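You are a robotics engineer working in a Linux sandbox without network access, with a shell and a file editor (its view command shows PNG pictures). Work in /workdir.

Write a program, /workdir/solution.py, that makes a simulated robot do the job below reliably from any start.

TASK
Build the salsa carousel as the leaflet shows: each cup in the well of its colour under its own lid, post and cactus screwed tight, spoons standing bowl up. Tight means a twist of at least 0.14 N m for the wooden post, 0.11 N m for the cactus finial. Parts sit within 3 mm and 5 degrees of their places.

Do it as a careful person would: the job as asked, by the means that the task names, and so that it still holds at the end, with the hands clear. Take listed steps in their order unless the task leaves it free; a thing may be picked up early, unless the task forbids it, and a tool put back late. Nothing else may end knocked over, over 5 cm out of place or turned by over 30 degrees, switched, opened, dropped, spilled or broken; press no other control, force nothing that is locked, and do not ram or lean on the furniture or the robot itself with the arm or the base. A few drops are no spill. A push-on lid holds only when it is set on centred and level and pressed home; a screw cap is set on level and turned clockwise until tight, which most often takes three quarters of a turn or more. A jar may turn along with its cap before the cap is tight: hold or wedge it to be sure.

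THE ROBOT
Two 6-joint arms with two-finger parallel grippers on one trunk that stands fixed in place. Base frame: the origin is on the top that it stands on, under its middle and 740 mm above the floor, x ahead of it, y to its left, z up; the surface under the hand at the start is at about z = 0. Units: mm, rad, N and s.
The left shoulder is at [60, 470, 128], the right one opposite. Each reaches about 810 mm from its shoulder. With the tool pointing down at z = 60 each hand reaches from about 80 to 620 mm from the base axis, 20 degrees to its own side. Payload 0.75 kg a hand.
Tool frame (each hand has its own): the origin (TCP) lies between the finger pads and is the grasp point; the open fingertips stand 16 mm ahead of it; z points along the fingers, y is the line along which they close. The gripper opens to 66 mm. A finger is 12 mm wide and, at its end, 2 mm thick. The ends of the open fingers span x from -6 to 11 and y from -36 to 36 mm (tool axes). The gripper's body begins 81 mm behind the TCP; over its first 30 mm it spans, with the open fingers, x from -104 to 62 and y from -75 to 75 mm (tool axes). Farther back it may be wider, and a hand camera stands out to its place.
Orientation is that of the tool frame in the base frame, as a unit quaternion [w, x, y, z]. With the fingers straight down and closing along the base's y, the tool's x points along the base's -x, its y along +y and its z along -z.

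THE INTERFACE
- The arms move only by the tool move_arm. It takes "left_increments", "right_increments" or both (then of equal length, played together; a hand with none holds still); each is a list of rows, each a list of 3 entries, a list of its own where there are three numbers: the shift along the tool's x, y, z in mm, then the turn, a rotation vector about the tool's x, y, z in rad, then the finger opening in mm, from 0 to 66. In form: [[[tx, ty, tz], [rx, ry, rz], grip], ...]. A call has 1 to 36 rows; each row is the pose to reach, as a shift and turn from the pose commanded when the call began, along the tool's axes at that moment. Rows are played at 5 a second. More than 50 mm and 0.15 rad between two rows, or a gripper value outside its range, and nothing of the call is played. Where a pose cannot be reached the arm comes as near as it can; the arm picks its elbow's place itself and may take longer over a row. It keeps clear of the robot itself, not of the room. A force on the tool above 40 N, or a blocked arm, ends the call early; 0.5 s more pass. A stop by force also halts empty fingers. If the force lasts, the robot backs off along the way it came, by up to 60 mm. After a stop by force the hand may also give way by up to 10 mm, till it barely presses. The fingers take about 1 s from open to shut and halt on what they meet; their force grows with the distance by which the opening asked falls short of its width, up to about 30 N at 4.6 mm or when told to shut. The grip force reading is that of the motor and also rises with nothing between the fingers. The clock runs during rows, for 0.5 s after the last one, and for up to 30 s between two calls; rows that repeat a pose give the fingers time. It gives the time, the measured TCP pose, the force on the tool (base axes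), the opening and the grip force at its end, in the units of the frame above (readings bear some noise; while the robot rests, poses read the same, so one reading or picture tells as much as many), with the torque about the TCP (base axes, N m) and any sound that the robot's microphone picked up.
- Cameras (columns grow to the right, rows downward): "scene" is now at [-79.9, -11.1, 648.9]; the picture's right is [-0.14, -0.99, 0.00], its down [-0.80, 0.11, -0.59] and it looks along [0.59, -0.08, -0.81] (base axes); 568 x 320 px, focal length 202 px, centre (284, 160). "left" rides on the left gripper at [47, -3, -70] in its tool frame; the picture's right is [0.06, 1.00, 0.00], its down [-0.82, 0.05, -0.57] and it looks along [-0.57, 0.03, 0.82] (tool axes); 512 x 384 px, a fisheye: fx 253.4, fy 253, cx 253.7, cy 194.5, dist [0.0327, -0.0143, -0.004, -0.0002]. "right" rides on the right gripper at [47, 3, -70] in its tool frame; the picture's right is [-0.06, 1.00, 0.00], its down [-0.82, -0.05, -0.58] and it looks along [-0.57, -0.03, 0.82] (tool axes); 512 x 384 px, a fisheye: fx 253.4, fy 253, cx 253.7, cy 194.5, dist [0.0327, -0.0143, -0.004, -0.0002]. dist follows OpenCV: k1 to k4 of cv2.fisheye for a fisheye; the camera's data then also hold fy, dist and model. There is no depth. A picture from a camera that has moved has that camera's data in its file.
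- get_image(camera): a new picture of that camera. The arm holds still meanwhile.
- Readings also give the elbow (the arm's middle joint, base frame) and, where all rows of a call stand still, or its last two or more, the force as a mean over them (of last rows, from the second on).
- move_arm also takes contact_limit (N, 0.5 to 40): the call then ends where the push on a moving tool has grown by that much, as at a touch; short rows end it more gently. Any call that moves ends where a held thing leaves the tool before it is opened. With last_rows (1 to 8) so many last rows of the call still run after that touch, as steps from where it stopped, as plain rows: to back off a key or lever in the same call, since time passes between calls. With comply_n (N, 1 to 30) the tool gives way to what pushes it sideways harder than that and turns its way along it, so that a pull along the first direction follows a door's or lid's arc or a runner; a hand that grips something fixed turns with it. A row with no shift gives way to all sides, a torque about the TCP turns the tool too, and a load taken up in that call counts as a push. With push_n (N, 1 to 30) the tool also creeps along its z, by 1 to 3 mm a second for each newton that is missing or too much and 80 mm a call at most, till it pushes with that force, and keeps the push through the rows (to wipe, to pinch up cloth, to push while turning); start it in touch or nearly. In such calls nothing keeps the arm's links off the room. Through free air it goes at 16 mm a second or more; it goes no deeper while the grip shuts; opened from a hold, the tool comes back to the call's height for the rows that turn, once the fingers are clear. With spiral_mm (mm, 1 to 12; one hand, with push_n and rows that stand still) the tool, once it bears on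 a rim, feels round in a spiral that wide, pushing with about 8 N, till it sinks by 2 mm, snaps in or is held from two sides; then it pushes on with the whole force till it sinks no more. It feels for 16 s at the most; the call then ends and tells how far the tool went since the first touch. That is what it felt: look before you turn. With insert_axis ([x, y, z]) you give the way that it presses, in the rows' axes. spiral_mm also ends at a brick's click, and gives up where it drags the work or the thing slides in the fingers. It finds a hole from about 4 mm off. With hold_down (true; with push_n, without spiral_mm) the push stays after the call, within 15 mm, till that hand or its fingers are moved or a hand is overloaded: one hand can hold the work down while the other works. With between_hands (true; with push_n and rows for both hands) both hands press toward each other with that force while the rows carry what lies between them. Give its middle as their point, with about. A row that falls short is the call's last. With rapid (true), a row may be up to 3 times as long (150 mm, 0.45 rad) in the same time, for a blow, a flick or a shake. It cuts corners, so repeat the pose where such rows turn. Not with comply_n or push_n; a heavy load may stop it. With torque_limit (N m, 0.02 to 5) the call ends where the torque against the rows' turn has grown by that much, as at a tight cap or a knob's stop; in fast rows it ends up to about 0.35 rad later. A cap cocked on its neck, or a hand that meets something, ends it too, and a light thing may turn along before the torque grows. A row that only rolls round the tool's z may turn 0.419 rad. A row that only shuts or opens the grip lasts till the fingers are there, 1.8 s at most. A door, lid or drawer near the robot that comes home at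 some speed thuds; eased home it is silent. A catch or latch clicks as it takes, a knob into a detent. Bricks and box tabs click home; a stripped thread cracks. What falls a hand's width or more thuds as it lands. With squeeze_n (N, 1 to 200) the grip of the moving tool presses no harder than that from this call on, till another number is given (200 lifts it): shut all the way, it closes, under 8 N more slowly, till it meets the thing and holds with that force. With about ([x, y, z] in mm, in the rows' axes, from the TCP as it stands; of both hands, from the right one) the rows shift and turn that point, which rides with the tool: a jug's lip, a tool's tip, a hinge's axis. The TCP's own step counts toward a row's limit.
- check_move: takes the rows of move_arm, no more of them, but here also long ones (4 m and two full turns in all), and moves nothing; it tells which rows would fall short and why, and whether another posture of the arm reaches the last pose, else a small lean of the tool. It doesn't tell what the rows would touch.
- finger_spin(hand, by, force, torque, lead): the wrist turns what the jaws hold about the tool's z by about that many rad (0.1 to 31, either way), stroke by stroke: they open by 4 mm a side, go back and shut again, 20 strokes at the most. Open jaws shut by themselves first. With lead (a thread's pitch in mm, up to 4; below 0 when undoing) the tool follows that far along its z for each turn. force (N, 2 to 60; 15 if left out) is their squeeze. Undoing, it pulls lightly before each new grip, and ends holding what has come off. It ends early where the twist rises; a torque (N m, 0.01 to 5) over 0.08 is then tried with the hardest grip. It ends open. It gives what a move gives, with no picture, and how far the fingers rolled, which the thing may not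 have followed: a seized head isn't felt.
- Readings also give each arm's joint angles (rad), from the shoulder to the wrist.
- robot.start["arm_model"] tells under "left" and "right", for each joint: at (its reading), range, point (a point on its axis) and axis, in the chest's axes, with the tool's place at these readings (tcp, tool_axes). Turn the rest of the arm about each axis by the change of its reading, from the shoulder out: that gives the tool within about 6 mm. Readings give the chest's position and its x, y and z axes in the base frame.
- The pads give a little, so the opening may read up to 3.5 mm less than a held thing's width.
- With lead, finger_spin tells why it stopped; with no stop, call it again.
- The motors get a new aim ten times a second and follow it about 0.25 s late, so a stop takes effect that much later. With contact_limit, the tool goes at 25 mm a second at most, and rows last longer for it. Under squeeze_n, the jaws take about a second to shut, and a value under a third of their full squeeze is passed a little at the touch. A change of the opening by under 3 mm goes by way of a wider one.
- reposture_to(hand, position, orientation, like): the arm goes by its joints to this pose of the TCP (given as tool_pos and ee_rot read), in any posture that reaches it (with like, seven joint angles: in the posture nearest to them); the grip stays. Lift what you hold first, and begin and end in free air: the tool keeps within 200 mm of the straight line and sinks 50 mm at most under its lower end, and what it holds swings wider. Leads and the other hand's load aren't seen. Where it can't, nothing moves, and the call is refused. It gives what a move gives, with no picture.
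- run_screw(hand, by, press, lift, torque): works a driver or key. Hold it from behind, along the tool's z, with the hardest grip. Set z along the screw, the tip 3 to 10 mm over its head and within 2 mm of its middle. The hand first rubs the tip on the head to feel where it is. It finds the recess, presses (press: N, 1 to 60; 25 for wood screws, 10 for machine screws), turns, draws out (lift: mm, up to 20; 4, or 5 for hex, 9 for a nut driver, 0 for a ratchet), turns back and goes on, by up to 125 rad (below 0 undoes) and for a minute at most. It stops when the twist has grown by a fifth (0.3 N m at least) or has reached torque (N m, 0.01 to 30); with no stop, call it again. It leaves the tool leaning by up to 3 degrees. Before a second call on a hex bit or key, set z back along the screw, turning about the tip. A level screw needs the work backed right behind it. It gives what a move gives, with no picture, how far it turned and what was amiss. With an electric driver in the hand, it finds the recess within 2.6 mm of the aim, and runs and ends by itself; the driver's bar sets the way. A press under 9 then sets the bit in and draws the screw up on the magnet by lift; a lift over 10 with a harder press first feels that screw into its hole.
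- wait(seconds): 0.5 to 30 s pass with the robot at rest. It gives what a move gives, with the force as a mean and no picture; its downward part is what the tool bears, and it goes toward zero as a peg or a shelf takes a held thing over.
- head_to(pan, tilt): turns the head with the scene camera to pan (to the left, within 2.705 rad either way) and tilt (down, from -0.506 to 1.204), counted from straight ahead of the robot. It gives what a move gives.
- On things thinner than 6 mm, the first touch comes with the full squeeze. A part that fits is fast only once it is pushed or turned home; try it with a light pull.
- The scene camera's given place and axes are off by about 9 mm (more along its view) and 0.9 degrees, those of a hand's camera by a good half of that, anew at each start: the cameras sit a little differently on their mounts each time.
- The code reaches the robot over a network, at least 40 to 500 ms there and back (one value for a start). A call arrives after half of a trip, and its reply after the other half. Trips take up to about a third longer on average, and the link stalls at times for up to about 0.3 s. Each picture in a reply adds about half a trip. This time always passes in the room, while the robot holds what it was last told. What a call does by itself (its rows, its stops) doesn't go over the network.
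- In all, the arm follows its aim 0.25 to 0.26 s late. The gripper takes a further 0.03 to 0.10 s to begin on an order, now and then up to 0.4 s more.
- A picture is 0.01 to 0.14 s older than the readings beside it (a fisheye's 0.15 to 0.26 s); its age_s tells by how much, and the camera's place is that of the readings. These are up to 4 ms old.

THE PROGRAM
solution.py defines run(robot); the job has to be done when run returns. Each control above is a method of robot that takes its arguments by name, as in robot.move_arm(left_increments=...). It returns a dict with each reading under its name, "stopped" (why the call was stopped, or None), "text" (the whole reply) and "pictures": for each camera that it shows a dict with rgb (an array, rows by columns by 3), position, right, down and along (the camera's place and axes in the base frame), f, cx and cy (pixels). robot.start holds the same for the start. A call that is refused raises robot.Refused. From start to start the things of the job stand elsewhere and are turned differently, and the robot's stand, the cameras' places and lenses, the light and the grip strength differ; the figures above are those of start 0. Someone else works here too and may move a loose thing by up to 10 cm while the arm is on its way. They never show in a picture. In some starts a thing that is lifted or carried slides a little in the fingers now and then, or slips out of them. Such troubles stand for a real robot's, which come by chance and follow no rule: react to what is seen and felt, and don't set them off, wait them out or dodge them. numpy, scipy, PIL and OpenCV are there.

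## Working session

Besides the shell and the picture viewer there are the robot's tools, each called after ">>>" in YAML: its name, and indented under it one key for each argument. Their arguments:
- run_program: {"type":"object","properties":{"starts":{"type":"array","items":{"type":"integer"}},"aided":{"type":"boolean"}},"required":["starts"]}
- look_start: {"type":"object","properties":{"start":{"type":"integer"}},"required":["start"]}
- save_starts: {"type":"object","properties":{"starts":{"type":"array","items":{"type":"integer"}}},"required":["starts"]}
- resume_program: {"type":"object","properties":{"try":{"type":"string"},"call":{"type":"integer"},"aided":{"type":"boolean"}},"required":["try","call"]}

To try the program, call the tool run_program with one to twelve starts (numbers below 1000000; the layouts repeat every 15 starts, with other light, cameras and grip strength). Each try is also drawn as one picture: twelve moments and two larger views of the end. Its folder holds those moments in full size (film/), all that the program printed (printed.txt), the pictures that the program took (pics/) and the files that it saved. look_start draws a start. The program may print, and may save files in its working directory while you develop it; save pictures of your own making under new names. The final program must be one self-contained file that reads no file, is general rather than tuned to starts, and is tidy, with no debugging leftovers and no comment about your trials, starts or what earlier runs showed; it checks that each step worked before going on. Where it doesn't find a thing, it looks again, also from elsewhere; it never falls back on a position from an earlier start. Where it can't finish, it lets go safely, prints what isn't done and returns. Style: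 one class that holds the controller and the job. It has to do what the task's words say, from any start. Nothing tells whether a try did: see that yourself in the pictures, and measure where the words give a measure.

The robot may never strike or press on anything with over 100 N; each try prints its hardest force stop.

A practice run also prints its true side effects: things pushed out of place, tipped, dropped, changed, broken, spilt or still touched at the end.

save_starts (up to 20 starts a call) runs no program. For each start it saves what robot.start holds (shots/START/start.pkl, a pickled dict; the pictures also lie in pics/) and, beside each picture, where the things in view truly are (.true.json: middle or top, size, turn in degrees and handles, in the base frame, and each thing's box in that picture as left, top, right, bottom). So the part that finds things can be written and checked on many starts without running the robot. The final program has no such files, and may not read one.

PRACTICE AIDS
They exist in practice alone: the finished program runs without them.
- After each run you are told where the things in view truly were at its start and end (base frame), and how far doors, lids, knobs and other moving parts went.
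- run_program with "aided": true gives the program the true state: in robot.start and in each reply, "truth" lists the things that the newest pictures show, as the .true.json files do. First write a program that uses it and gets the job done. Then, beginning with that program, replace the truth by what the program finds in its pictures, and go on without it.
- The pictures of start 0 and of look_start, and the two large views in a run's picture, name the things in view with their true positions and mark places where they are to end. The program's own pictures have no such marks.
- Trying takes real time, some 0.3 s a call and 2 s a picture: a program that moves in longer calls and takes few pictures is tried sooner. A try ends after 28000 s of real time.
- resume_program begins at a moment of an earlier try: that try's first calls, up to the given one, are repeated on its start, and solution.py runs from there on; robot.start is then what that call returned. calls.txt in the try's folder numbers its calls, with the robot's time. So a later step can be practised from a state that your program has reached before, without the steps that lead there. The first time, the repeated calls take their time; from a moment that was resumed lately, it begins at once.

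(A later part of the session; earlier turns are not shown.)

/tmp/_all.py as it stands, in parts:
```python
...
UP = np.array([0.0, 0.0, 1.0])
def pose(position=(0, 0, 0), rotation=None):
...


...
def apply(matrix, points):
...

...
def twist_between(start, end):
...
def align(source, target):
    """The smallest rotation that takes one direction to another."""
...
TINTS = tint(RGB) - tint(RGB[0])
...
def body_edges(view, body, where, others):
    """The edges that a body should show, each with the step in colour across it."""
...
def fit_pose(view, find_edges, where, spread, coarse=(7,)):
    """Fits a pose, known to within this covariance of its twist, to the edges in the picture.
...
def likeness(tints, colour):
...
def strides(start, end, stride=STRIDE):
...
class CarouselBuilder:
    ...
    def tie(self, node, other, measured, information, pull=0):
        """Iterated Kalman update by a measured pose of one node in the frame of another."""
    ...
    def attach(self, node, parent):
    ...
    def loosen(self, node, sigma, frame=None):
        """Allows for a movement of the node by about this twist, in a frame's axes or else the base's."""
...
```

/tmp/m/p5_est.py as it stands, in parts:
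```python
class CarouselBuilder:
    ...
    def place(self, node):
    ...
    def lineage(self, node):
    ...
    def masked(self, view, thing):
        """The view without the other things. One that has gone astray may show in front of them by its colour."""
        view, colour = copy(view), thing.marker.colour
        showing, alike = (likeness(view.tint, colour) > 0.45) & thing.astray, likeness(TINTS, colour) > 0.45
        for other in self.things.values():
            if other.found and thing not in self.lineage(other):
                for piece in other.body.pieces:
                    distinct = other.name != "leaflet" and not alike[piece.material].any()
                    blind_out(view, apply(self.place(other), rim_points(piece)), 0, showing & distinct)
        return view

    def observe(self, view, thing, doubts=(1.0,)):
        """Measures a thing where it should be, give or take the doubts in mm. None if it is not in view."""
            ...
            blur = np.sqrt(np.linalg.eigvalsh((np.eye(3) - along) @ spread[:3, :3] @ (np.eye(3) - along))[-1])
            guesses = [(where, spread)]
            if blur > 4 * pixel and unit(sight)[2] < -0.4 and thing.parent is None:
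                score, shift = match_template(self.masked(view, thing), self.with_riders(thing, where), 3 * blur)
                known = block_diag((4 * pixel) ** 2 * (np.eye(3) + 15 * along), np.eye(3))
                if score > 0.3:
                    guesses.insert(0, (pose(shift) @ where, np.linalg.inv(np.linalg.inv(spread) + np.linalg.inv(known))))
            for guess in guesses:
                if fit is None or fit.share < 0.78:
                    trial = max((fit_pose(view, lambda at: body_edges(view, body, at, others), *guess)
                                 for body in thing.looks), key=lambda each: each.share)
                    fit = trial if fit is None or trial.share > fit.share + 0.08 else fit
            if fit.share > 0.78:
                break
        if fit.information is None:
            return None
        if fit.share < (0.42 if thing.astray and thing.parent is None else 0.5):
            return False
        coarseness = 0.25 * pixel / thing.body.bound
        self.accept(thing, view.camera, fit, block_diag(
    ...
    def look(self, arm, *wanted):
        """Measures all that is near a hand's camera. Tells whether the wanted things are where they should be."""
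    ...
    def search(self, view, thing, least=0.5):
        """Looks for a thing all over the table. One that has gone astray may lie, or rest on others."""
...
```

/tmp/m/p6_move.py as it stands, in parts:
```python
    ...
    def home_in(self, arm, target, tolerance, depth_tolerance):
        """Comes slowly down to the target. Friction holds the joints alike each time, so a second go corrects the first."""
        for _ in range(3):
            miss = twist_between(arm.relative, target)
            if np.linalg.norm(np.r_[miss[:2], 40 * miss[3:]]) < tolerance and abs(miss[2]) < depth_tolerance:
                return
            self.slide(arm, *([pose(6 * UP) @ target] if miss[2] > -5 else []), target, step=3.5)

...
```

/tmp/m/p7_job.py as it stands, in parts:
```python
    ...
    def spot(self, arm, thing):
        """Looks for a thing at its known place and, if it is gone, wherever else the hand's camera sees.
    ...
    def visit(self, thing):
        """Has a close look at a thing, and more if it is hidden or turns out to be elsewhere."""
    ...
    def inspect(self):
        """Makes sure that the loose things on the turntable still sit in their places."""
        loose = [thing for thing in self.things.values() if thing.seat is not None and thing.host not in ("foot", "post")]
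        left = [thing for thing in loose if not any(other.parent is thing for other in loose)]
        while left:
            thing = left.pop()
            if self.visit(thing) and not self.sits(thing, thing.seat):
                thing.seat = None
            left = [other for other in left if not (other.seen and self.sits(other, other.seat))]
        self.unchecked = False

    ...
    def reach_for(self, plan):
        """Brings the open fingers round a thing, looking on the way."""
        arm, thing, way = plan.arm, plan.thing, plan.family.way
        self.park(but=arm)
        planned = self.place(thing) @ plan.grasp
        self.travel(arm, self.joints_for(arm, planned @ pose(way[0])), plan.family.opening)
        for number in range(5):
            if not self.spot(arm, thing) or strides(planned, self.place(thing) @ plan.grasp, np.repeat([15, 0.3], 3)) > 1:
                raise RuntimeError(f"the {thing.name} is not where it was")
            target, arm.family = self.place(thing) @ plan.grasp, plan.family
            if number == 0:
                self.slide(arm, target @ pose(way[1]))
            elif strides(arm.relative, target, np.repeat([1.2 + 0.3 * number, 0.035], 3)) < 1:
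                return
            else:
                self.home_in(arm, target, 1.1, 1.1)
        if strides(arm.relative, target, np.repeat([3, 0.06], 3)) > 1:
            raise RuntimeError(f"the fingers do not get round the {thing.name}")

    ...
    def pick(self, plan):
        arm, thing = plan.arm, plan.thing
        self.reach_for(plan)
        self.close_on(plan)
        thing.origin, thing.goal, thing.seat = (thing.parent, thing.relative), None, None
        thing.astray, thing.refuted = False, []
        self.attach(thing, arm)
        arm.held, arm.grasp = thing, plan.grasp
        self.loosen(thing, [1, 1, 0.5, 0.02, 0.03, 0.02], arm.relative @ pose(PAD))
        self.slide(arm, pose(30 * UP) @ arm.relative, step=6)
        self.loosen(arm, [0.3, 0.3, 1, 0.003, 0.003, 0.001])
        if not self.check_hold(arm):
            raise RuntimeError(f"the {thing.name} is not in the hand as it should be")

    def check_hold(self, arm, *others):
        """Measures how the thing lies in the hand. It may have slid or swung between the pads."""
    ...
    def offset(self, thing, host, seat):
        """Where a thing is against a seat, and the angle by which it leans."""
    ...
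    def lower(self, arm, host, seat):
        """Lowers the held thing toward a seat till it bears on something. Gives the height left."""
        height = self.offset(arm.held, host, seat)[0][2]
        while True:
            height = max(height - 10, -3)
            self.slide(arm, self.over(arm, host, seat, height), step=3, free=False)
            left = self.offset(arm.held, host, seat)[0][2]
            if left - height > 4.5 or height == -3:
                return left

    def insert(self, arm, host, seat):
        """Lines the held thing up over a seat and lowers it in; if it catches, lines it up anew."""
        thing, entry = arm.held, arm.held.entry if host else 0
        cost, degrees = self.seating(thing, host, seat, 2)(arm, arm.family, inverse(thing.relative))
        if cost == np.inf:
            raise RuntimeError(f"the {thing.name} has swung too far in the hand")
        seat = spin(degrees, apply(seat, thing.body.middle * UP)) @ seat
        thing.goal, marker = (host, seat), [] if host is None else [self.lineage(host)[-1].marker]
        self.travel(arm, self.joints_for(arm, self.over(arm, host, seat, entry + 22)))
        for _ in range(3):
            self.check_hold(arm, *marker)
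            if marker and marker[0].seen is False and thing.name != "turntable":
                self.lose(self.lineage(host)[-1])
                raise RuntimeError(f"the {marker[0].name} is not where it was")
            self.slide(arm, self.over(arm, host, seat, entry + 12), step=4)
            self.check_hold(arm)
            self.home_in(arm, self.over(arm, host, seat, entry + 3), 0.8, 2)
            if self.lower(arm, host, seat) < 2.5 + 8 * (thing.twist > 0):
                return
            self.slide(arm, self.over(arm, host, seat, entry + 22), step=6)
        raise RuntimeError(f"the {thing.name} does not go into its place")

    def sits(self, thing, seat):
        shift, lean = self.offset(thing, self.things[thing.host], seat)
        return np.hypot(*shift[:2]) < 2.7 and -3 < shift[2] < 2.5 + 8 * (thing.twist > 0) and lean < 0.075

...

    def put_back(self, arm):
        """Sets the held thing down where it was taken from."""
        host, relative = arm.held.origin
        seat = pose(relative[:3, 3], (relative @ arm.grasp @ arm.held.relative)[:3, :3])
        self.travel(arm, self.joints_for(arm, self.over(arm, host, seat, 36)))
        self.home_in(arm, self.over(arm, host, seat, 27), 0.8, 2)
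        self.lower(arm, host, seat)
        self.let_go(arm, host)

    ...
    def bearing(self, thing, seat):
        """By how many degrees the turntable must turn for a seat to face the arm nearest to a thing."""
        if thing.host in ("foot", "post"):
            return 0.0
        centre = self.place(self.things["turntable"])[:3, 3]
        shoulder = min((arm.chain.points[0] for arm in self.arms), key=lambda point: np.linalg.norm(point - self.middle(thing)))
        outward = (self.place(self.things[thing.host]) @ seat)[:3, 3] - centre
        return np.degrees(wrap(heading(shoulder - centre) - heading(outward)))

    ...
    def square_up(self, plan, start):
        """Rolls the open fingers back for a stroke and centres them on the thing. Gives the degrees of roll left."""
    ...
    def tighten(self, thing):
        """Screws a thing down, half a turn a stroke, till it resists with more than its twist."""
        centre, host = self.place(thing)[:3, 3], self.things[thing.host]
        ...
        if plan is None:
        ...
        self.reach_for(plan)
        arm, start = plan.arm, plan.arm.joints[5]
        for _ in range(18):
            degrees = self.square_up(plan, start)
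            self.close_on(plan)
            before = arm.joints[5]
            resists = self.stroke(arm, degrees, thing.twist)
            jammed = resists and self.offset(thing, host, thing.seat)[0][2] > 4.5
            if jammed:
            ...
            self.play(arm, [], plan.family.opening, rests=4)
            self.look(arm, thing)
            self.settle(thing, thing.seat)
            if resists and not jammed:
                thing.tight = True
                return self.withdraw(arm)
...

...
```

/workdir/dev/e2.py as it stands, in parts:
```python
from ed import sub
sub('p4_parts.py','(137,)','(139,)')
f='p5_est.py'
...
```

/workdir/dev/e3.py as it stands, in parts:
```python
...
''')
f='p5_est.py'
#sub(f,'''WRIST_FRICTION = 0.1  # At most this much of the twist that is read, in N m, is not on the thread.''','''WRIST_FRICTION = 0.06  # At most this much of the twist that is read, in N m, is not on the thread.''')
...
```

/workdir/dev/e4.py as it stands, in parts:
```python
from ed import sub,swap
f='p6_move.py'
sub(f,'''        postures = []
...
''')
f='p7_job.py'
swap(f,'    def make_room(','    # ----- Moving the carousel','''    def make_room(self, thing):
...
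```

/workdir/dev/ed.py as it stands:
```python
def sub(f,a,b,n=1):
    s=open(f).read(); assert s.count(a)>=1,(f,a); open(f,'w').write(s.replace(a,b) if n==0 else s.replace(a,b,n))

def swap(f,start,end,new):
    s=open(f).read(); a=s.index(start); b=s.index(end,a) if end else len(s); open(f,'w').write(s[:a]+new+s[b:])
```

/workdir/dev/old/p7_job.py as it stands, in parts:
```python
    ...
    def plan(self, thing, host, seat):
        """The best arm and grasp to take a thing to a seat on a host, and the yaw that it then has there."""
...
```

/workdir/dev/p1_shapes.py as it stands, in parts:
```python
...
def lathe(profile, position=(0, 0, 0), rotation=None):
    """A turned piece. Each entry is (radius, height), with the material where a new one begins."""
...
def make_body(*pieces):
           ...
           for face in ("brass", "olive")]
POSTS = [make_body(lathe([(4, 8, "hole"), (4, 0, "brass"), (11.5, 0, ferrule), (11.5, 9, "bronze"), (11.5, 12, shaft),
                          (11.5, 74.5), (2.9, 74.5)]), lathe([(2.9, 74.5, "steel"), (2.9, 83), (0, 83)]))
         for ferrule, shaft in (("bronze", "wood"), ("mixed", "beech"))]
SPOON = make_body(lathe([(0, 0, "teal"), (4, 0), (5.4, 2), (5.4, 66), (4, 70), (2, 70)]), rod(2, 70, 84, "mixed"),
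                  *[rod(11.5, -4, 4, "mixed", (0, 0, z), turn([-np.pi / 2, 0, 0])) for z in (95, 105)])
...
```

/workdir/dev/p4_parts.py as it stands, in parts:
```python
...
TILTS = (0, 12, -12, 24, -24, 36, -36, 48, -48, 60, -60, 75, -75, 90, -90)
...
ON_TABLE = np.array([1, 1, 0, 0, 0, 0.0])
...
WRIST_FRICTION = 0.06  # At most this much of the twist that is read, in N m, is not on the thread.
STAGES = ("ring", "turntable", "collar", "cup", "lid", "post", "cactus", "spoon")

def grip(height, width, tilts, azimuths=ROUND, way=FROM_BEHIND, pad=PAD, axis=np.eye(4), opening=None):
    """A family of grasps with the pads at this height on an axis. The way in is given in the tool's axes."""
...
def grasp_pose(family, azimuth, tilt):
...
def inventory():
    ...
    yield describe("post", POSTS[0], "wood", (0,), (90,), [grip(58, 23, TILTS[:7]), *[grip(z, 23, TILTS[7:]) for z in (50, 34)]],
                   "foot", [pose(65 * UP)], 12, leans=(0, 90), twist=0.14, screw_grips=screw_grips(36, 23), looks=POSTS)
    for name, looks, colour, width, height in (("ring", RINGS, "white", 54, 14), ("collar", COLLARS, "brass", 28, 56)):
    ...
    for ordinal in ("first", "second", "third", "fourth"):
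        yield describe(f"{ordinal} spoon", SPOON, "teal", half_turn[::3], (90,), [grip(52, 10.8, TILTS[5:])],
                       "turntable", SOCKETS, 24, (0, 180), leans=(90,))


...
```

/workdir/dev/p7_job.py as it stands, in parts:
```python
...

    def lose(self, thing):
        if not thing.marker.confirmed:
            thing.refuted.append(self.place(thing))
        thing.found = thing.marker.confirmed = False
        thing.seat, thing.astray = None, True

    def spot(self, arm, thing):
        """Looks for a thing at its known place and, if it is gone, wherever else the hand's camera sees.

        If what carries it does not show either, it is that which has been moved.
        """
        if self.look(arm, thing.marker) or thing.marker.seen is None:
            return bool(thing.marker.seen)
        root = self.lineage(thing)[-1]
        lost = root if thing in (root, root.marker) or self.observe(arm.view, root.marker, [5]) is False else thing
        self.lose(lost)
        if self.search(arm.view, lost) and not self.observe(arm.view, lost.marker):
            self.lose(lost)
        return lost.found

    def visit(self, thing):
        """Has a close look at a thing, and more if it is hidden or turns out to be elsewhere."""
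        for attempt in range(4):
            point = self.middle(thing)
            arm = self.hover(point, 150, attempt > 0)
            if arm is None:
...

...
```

View /tmp/a.png

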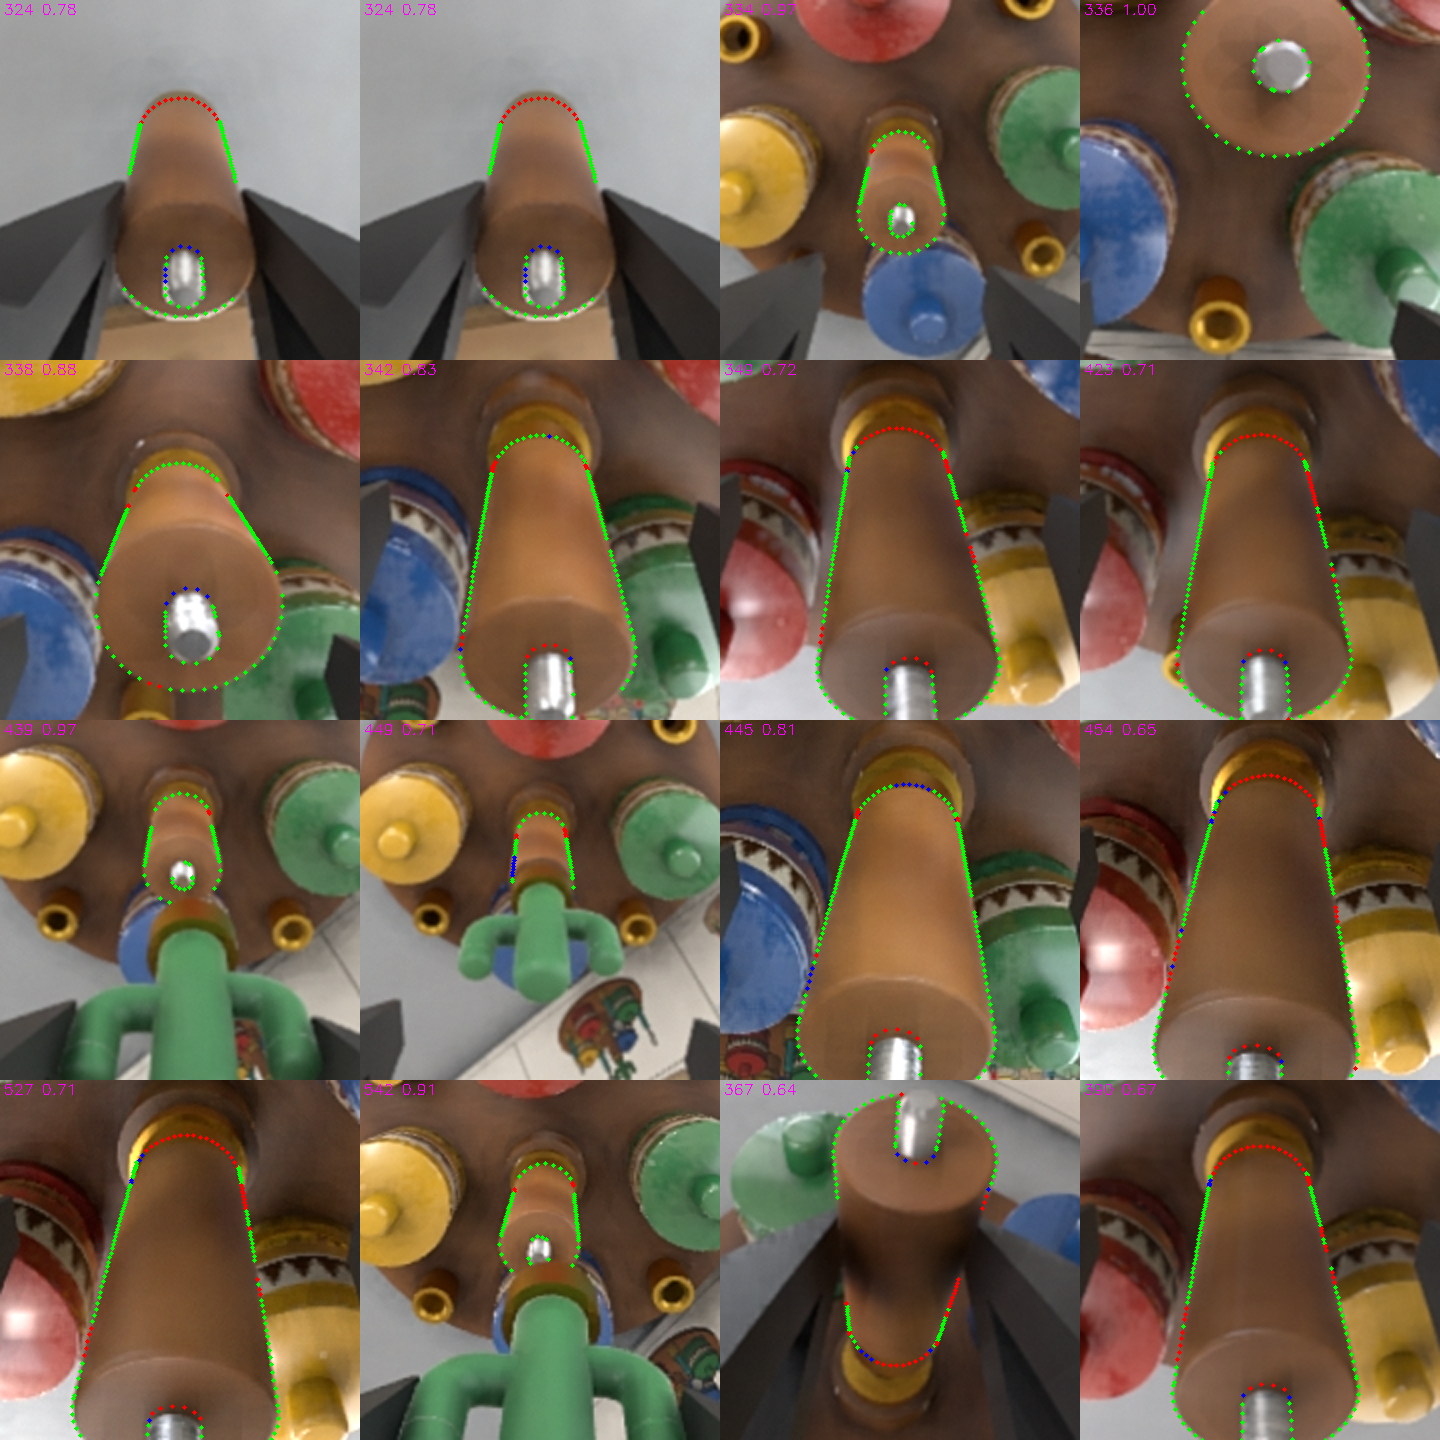

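```bash
cd /workdir/dev; python3 - <<'EOF'
from ed import *
swap('p1_shapes.py','POSTS = [make_body','SPOON = make_body','''POSTS = [make_body(lathe([(4, 8, "hole"), (4, 0, "brass"), (11.5, 0, ferrule), (11.5, 9, "bronze"), (11.5, 12, shaft),
                          (11.5, 74.5), (2.9, 74.5)]), lathe([(2.9, 74.5, "steel"), (2.9, 83), (0, 83)]))
         for ferrule, shaft in (("bronze", "wood"), ("bronze", "beech"), ("mixed", "beech"))]
''')
sub('p4_parts.py','looks=POSTS)','looks=POSTS[1:])')
sub('p5_est.py','''                if fit is None or fit.share < 0.78:
                    trial = max((fit_pose(view, lambda at: body_edges(view, body, at, others), *guess)
                                 for body in thing.looks), key=lambda each: each.share)
                    fit =''','''                for body in thing.looks if fit is None or fit.share < 0.78 else ():
                    trial = fit_pose(view, lambda at: body_edges(view, body, at, others), *guess)
                    fit =''')
sub('p5_est.py','likeness(TINTS, colour) > 0.45','likeness(TINTS, colour) > 0.35')
sub('p6_move.py','''        for _ in range(3):
            miss = twist_between(arm.relative, target)''','''        for run_up in (7, 10, 13, 13):
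            miss = twist_between(arm.relative, target)''')
sub('p6_move.py','[pose(6 * UP) @ target] if','[pose(run_up * UP) @ target] if')
swap('p7_job.py','    def spot(self','    def visit(','''    def spot(self, arm, thing):
        """Looks for a thing at its known place. Tells whether it shows, or None if it is hidden.

        What fails to show twice in a row is lost, and is looked for wherever else the hand's camera sees.
        If what carries it does not show either, it is that which has been moved.
        """
        if self.look(arm, thing.marker) or thing.marker.seen is None:
            return thing.marker.seen
        root = self.lineage(thing)[-1]
        lost = root if thing in (root, root.marker) or self.observe(arm.view, root.marker, [5]) is False else thing
        if lost.marker.confirmed or not lost.astray:
            self.doubt(lost)
            return False
        self.lose(lost)
        if self.search(arm.view, lost) and not self.observe(arm.view, lost.marker):
            self.lose(lost)
        return lost.found

''')
sub('p7_job.py','''    def lose(self, thing):
        if not thing.marker.confirmed:
            thing.refuted.append(self.place(thing))
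        thing.found = thing.marker.confirmed = False
        thing.seat, thing.astray = None, True
''','''    def doubt(self, thing):
        thing.marker.confirmed, thing.astray = False, True

    def lose(self, thing):
        if not thing.marker.confirmed:
            thing.refuted.append(self.place(thing))
        self.doubt(thing)
        thing.found, thing.seat, thing.tight = False, None, False
''')
EOF
python3 - <<'EOF'
import sys; sys.path.insert(0,'/workdir/dev')
from lib import *
f=grip(52,10.8,TILTS[5:])
for t in (36,-36,48,-48): print(t,apply(grasp_pose(f,0,t),[47,0,-70]))
EOF
```

```text
36 [-83.82   0.    93.7 ]
-36 [ 13.76   0.   144.6 ]
48 [-90.65   0.    75.36]
-48 [ 32.71   0.   139.72]
```

```bash
cd /workdir/dev; python3 - <<'EOF'
from ed import *
f='p7_job.py'
sub(f,'''        if lost.marker.confirmed or not lost.astray:
            self.doubt(lost)''','''        if self.captive(lost):
            return None
        if lost.marker.confirmed or not lost.astray:
            self.doubt(lost)''')
sub(f,'''        for number in range(5):
            if not self.spot(arm, thing) or strides(planned, self.place(thing) @ plan.grasp, np.repeat([15, 0.3], 3)) > 1:
                raise RuntimeError(f"the {thing.name} is not where it was")
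            target, arm.family = self.place(thing) @ plan.grasp, plan.family
''','''        sightings = []
        for number in range(5):
            sightings.append(self.spot(arm, thing))
            target = self.place(thing) @ plan.grasp
            if False in sightings or sightings == [None, None] or strides(planned, target, np.repeat([15, 0.3], 3)) > 1:
                raise RuntimeError(f"the {thing.name} does not show where it was")
            arm.family = plan.family
''')
sub(f,'if not self.check_hold(arm):','if self.check_hold(arm) is False and self.setbacks < 2:')
sub(f,'height = max(height - 10, -3)','height = max(height - 10, -2)')
sub(f,'or height == -3:','or height == -2:')
sub(f,'''        for _ in range(3):
            self.check_hold(arm, *marker)''','''        for _ in range(4):
            self.check_hold(arm, *marker)''')
sub(f,'self.lose(self.lineage(host)[-1])','self.doubt(self.lineage(host)[-1])')
sub(f,'< 2.5 + 8 * (thing.twist > 0):\n                return','< (entry - 2 if thing.twist and host else 2.5):\n                return')
swap(f,'    def sits(','    def put_back(','''    def captive(self, thing):
        """Whether a thing is down on the spindle or well into its thread, where it cannot get away."""
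        if thing.host not in ON_AXIS:
            return False
        shift = self.offset(thing, self.things[thing.host], thing.seats[0])[0]
        return np.hypot(*shift[:2]) < 6 and abs(shift[2]) < 3.5

    def sits(self, thing, seat):
        shift, lean = self.offset(thing, self.things[thing.host], seat)
        highest, steepest = (thing.entry - 1, 0.05) if thing.twist else (2.5, 0.075)
        return self.captive(thing) or (np.hypot(*shift[:2]) < 2.7 and -3 < shift[2] < highest and lean < steepest)

    def confirm(self, arm, thing, seat):
        self.loosen(self.things["foot"], 0.7 * ON_TABLE)
        self.loosen(self.things["turntable"], [0, 0, 0, 0, 0, 0.015])
        if not (self.spot(arm, thing) or self.captive(thing) or self.visit(thing)) or not self.sits(thing, seat):
            raise RuntimeError(f"the {thing.name} does not sit in its place")
        self.settle(thing, seat)

    def settle(self, thing, seat):
        """Takes into the estimate that a seat holds its thing centred and upright."""
        self.attach(thing, self.things[thing.host])
        thing.seat, thing.astray = seat, False
        upright = pose(seat[:3, 3], align(thing.relative[:3, 2], UP) @ thing.relative[:3, :3])
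        play, lean = (0.2 if thing.twist else 0.4, 0.003) if thing.host in ON_AXIS else (1.5, 0.01)
        self.tie(thing, self.things[thing.host], upright,
                 np.diag([1 / play, 1 / play, 0 if thing.twist else 1 / 0.3, 1 / lean, 1 / lean, 0]) ** 2)
        if thing.name == "turntable":
            thing.parent.marker = thing

''')
sub(f,'thing.host not in ("foot", "post")','thing.host not in ON_AXIS')
sub(f,'if thing.host in ("foot", "post"):','if thing.host in ON_AXIS:')
sub(f,'''        for _ in range(18):
            degrees = self.square_up(plan, start)''','''        for _ in range(18):
            if not self.sits(thing, thing.seat):
                thing.seat = None
                raise RuntimeError(f"the {thing.name} sits askew on its thread")
            self.settle(thing, thing.seat)
            degrees = self.square_up(plan, start)''')
sub(f,'''            self.look(arm, thing)
            self.settle(thing, thing.seat)
            if resists and not jammed:
                thing.tight = True''','''            self.look(arm, thing)
            if resists and not jammed:
                self.settle(thing, thing.seat)
                thing.tight = True''')
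sub('p4_parts.py','STAGES = (','ON_AXIS = ("foot", "post")  # What sits on these sits on the spindle or a thread.\nSTAGES = (')
sub('p4_parts.py','[grip(52, 10.8, TILTS[5:])]','[grip(52, 10.8, (36, *TILTS[7:]))]')
EOF
grep -n "def square_up" -A48 p7_job.py
```

```text
481:    def square_up(self, plan, start):
482-        """Rolls the open fingers back for a stroke and centres them on the thing. Gives the degrees of roll left."""
483-        arm, thing = plan.arm, plan.thing
484-        back = np.degrees((arm.joints[5] - start) * np.sign(arm.chain.axes[5, 2]))
485-        askew = np.degrees(heading((inverse(self.place(thing)) @ arm.relative)[:3, 0]))
486-        ahead = (askew + back + 8) % 180 - 8 if len(thing.yaws) > 1 else 0
487-        self.roll(arm, ahead - back, 20)
488-        local = (inverse(self.place(thing)) @ arm.relative)[:3, :3]
489-        self.home_in(arm, self.place(thing) @ pose(plan.grasp[:3, 3], align(local[:, 2], -UP) @ local), 1.7, 2.2)
490-        return 180 - ahead
491-
492-    def tighten(self, thing):
493-        """Screws a thing down, half a turn a stroke, till it resists with more than its twist."""
494-        centre, host = self.place(thing)[:3, 3], self.things[thing.host]
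495-        plan = self.plan_sweep(thing, thing.screw_grips, [spin(-degrees, centre) for degrees in range(30, 181, 30)])
496-        if plan is None:
497-            raise RuntimeError(f"no grasp turns the {thing.name}")
498-        self.reach_for(plan)
499-        arm, start = plan.arm, plan.arm.joints[5]
500-        for _ in range(18):
501-            if not self.sits(thing, thing.seat):
502-                thing.seat = None
503-                raise RuntimeError(f"the {thing.name} sits askew on its thread")
504-            self.settle(thing, thing.seat)
505-            degrees = self.square_up(plan, start)
506-            self.close_on(plan)
507-            before = arm.joints[5]
508-            resists = self.stroke(arm, degrees, thing.twist)
509-            jammed = resists and self.offset(thing, host, thing.seat)[0][2] > 4.5
510-            if jammed:
511-                self.roll(arm, -np.degrees(abs(arm.joints[5] - start)), 6)
512-            self.relax(arm)
513-            thing.relative = thing.relative @ spin(np.degrees((before - arm.joints[5]) * np.sign(arm.chain.axes[5, 2])))
514-            self.loosen(thing, [0.1, 0.1, 0.7, 0.003, 0.003, 0.06 + 0.1 * resists])
515-            self.loosen(self.things["foot"], 0.3 * ON_TABLE)
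516-            self.play(arm, [], plan.family.opening, rests=4)
517-            self.look(arm, thing)
518-            if resists and not jammed:
519-                self.settle(thing, thing.seat)
520-                thing.tight = True
521-                return self.withdraw(arm)
522-        raise RuntimeError(f"the {thing.name} does not get tight")
523-
524-    def note_fall(self, arm):
525-        """A thing that fell right over its old or its new place is looked for there first."""
526-        thing, arm.held, self.unchecked = arm.held, None, True
527-        self.attach(thing, None)
528-        self.lose(thing)
529-        for host, seat in filter(None, (thing.origin, thing.goal)):
```

```bash
cd /workdir/dev; wc -l p*.py; cat build.py; ls; ls ../runs | tail -20
```

```text
    85 p0_geom.py
   116 p1_shapes.py
   326 p2_vision.py
   171 p3_kin.py
    99 p4_parts.py
   314 p5_est.py
   193 p6_move.py
   599 p7_job.py
  1903 total
import glob,sys,os
d=os.path.dirname(os.path.abspath(__file__))
src=''.join(open(f).read() for f in sorted(glob.glob(d+'/p[0-9]_*.py')))
if len(sys.argv)>1 and sys.argv[1]!='final':
    resume=None
    if len(sys.argv)>2: resume=glob.glob(f'/workdir/runs/{sys.argv[2]}*/ck_{int(sys.argv[3]):04d}.pkl')[0]
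    src+=open(d+'/devwrap.py').read()+f'RESUME = {resume!r}\n'+open(f'{d}/{sys.argv[1]}.py').read()
compile(src,'solution.py','exec'); open('/workdir/solution.py','w').write(src); print(len(src.split('\n')),'lines')
bak
base0.py
bench.py
bsum.py
build.py
calib.py
det1.py
devwrap.py
dv.py
e2.py
e3.py
e4.py
ed.py
eng.py
fing.py
fing2.py
fing3.py
fit2.py
fit3.py
fit4.py
fit_tt.py
geo.py
kin.py
layouts.pkl
layouts_old.pkl
lib.py
mk_layouts.py
mock.py
mock2.py
models0.py
mot.py
mot2.py
old
old_p3_kin.py
ovs.py
p0_geom.py
p1_shapes.py
p2_vision.py
p3_kin.py
p4_parts.py
p5_est.py
p6_move.py
p7_job.py
s1.py
s2.py
s3.py
shape.py
sheet.py
t_cactus.py
t_cups.py
t_fing.py
t_fr.py
t_fr2.py
t_one.py
t_play.py
t_replay.py
t_search.py
t_survey.py
t_tau.py
undist.py
007_start25
007_start26
007_start27
007_start28
008_start1
009_start1
010_start1
010_start17
010_start19
010_start20
011_start19
012_start19
013_start0
013_start13
013_start4
013_start5
014_start30
014_start34
014_start35
014_start43
```

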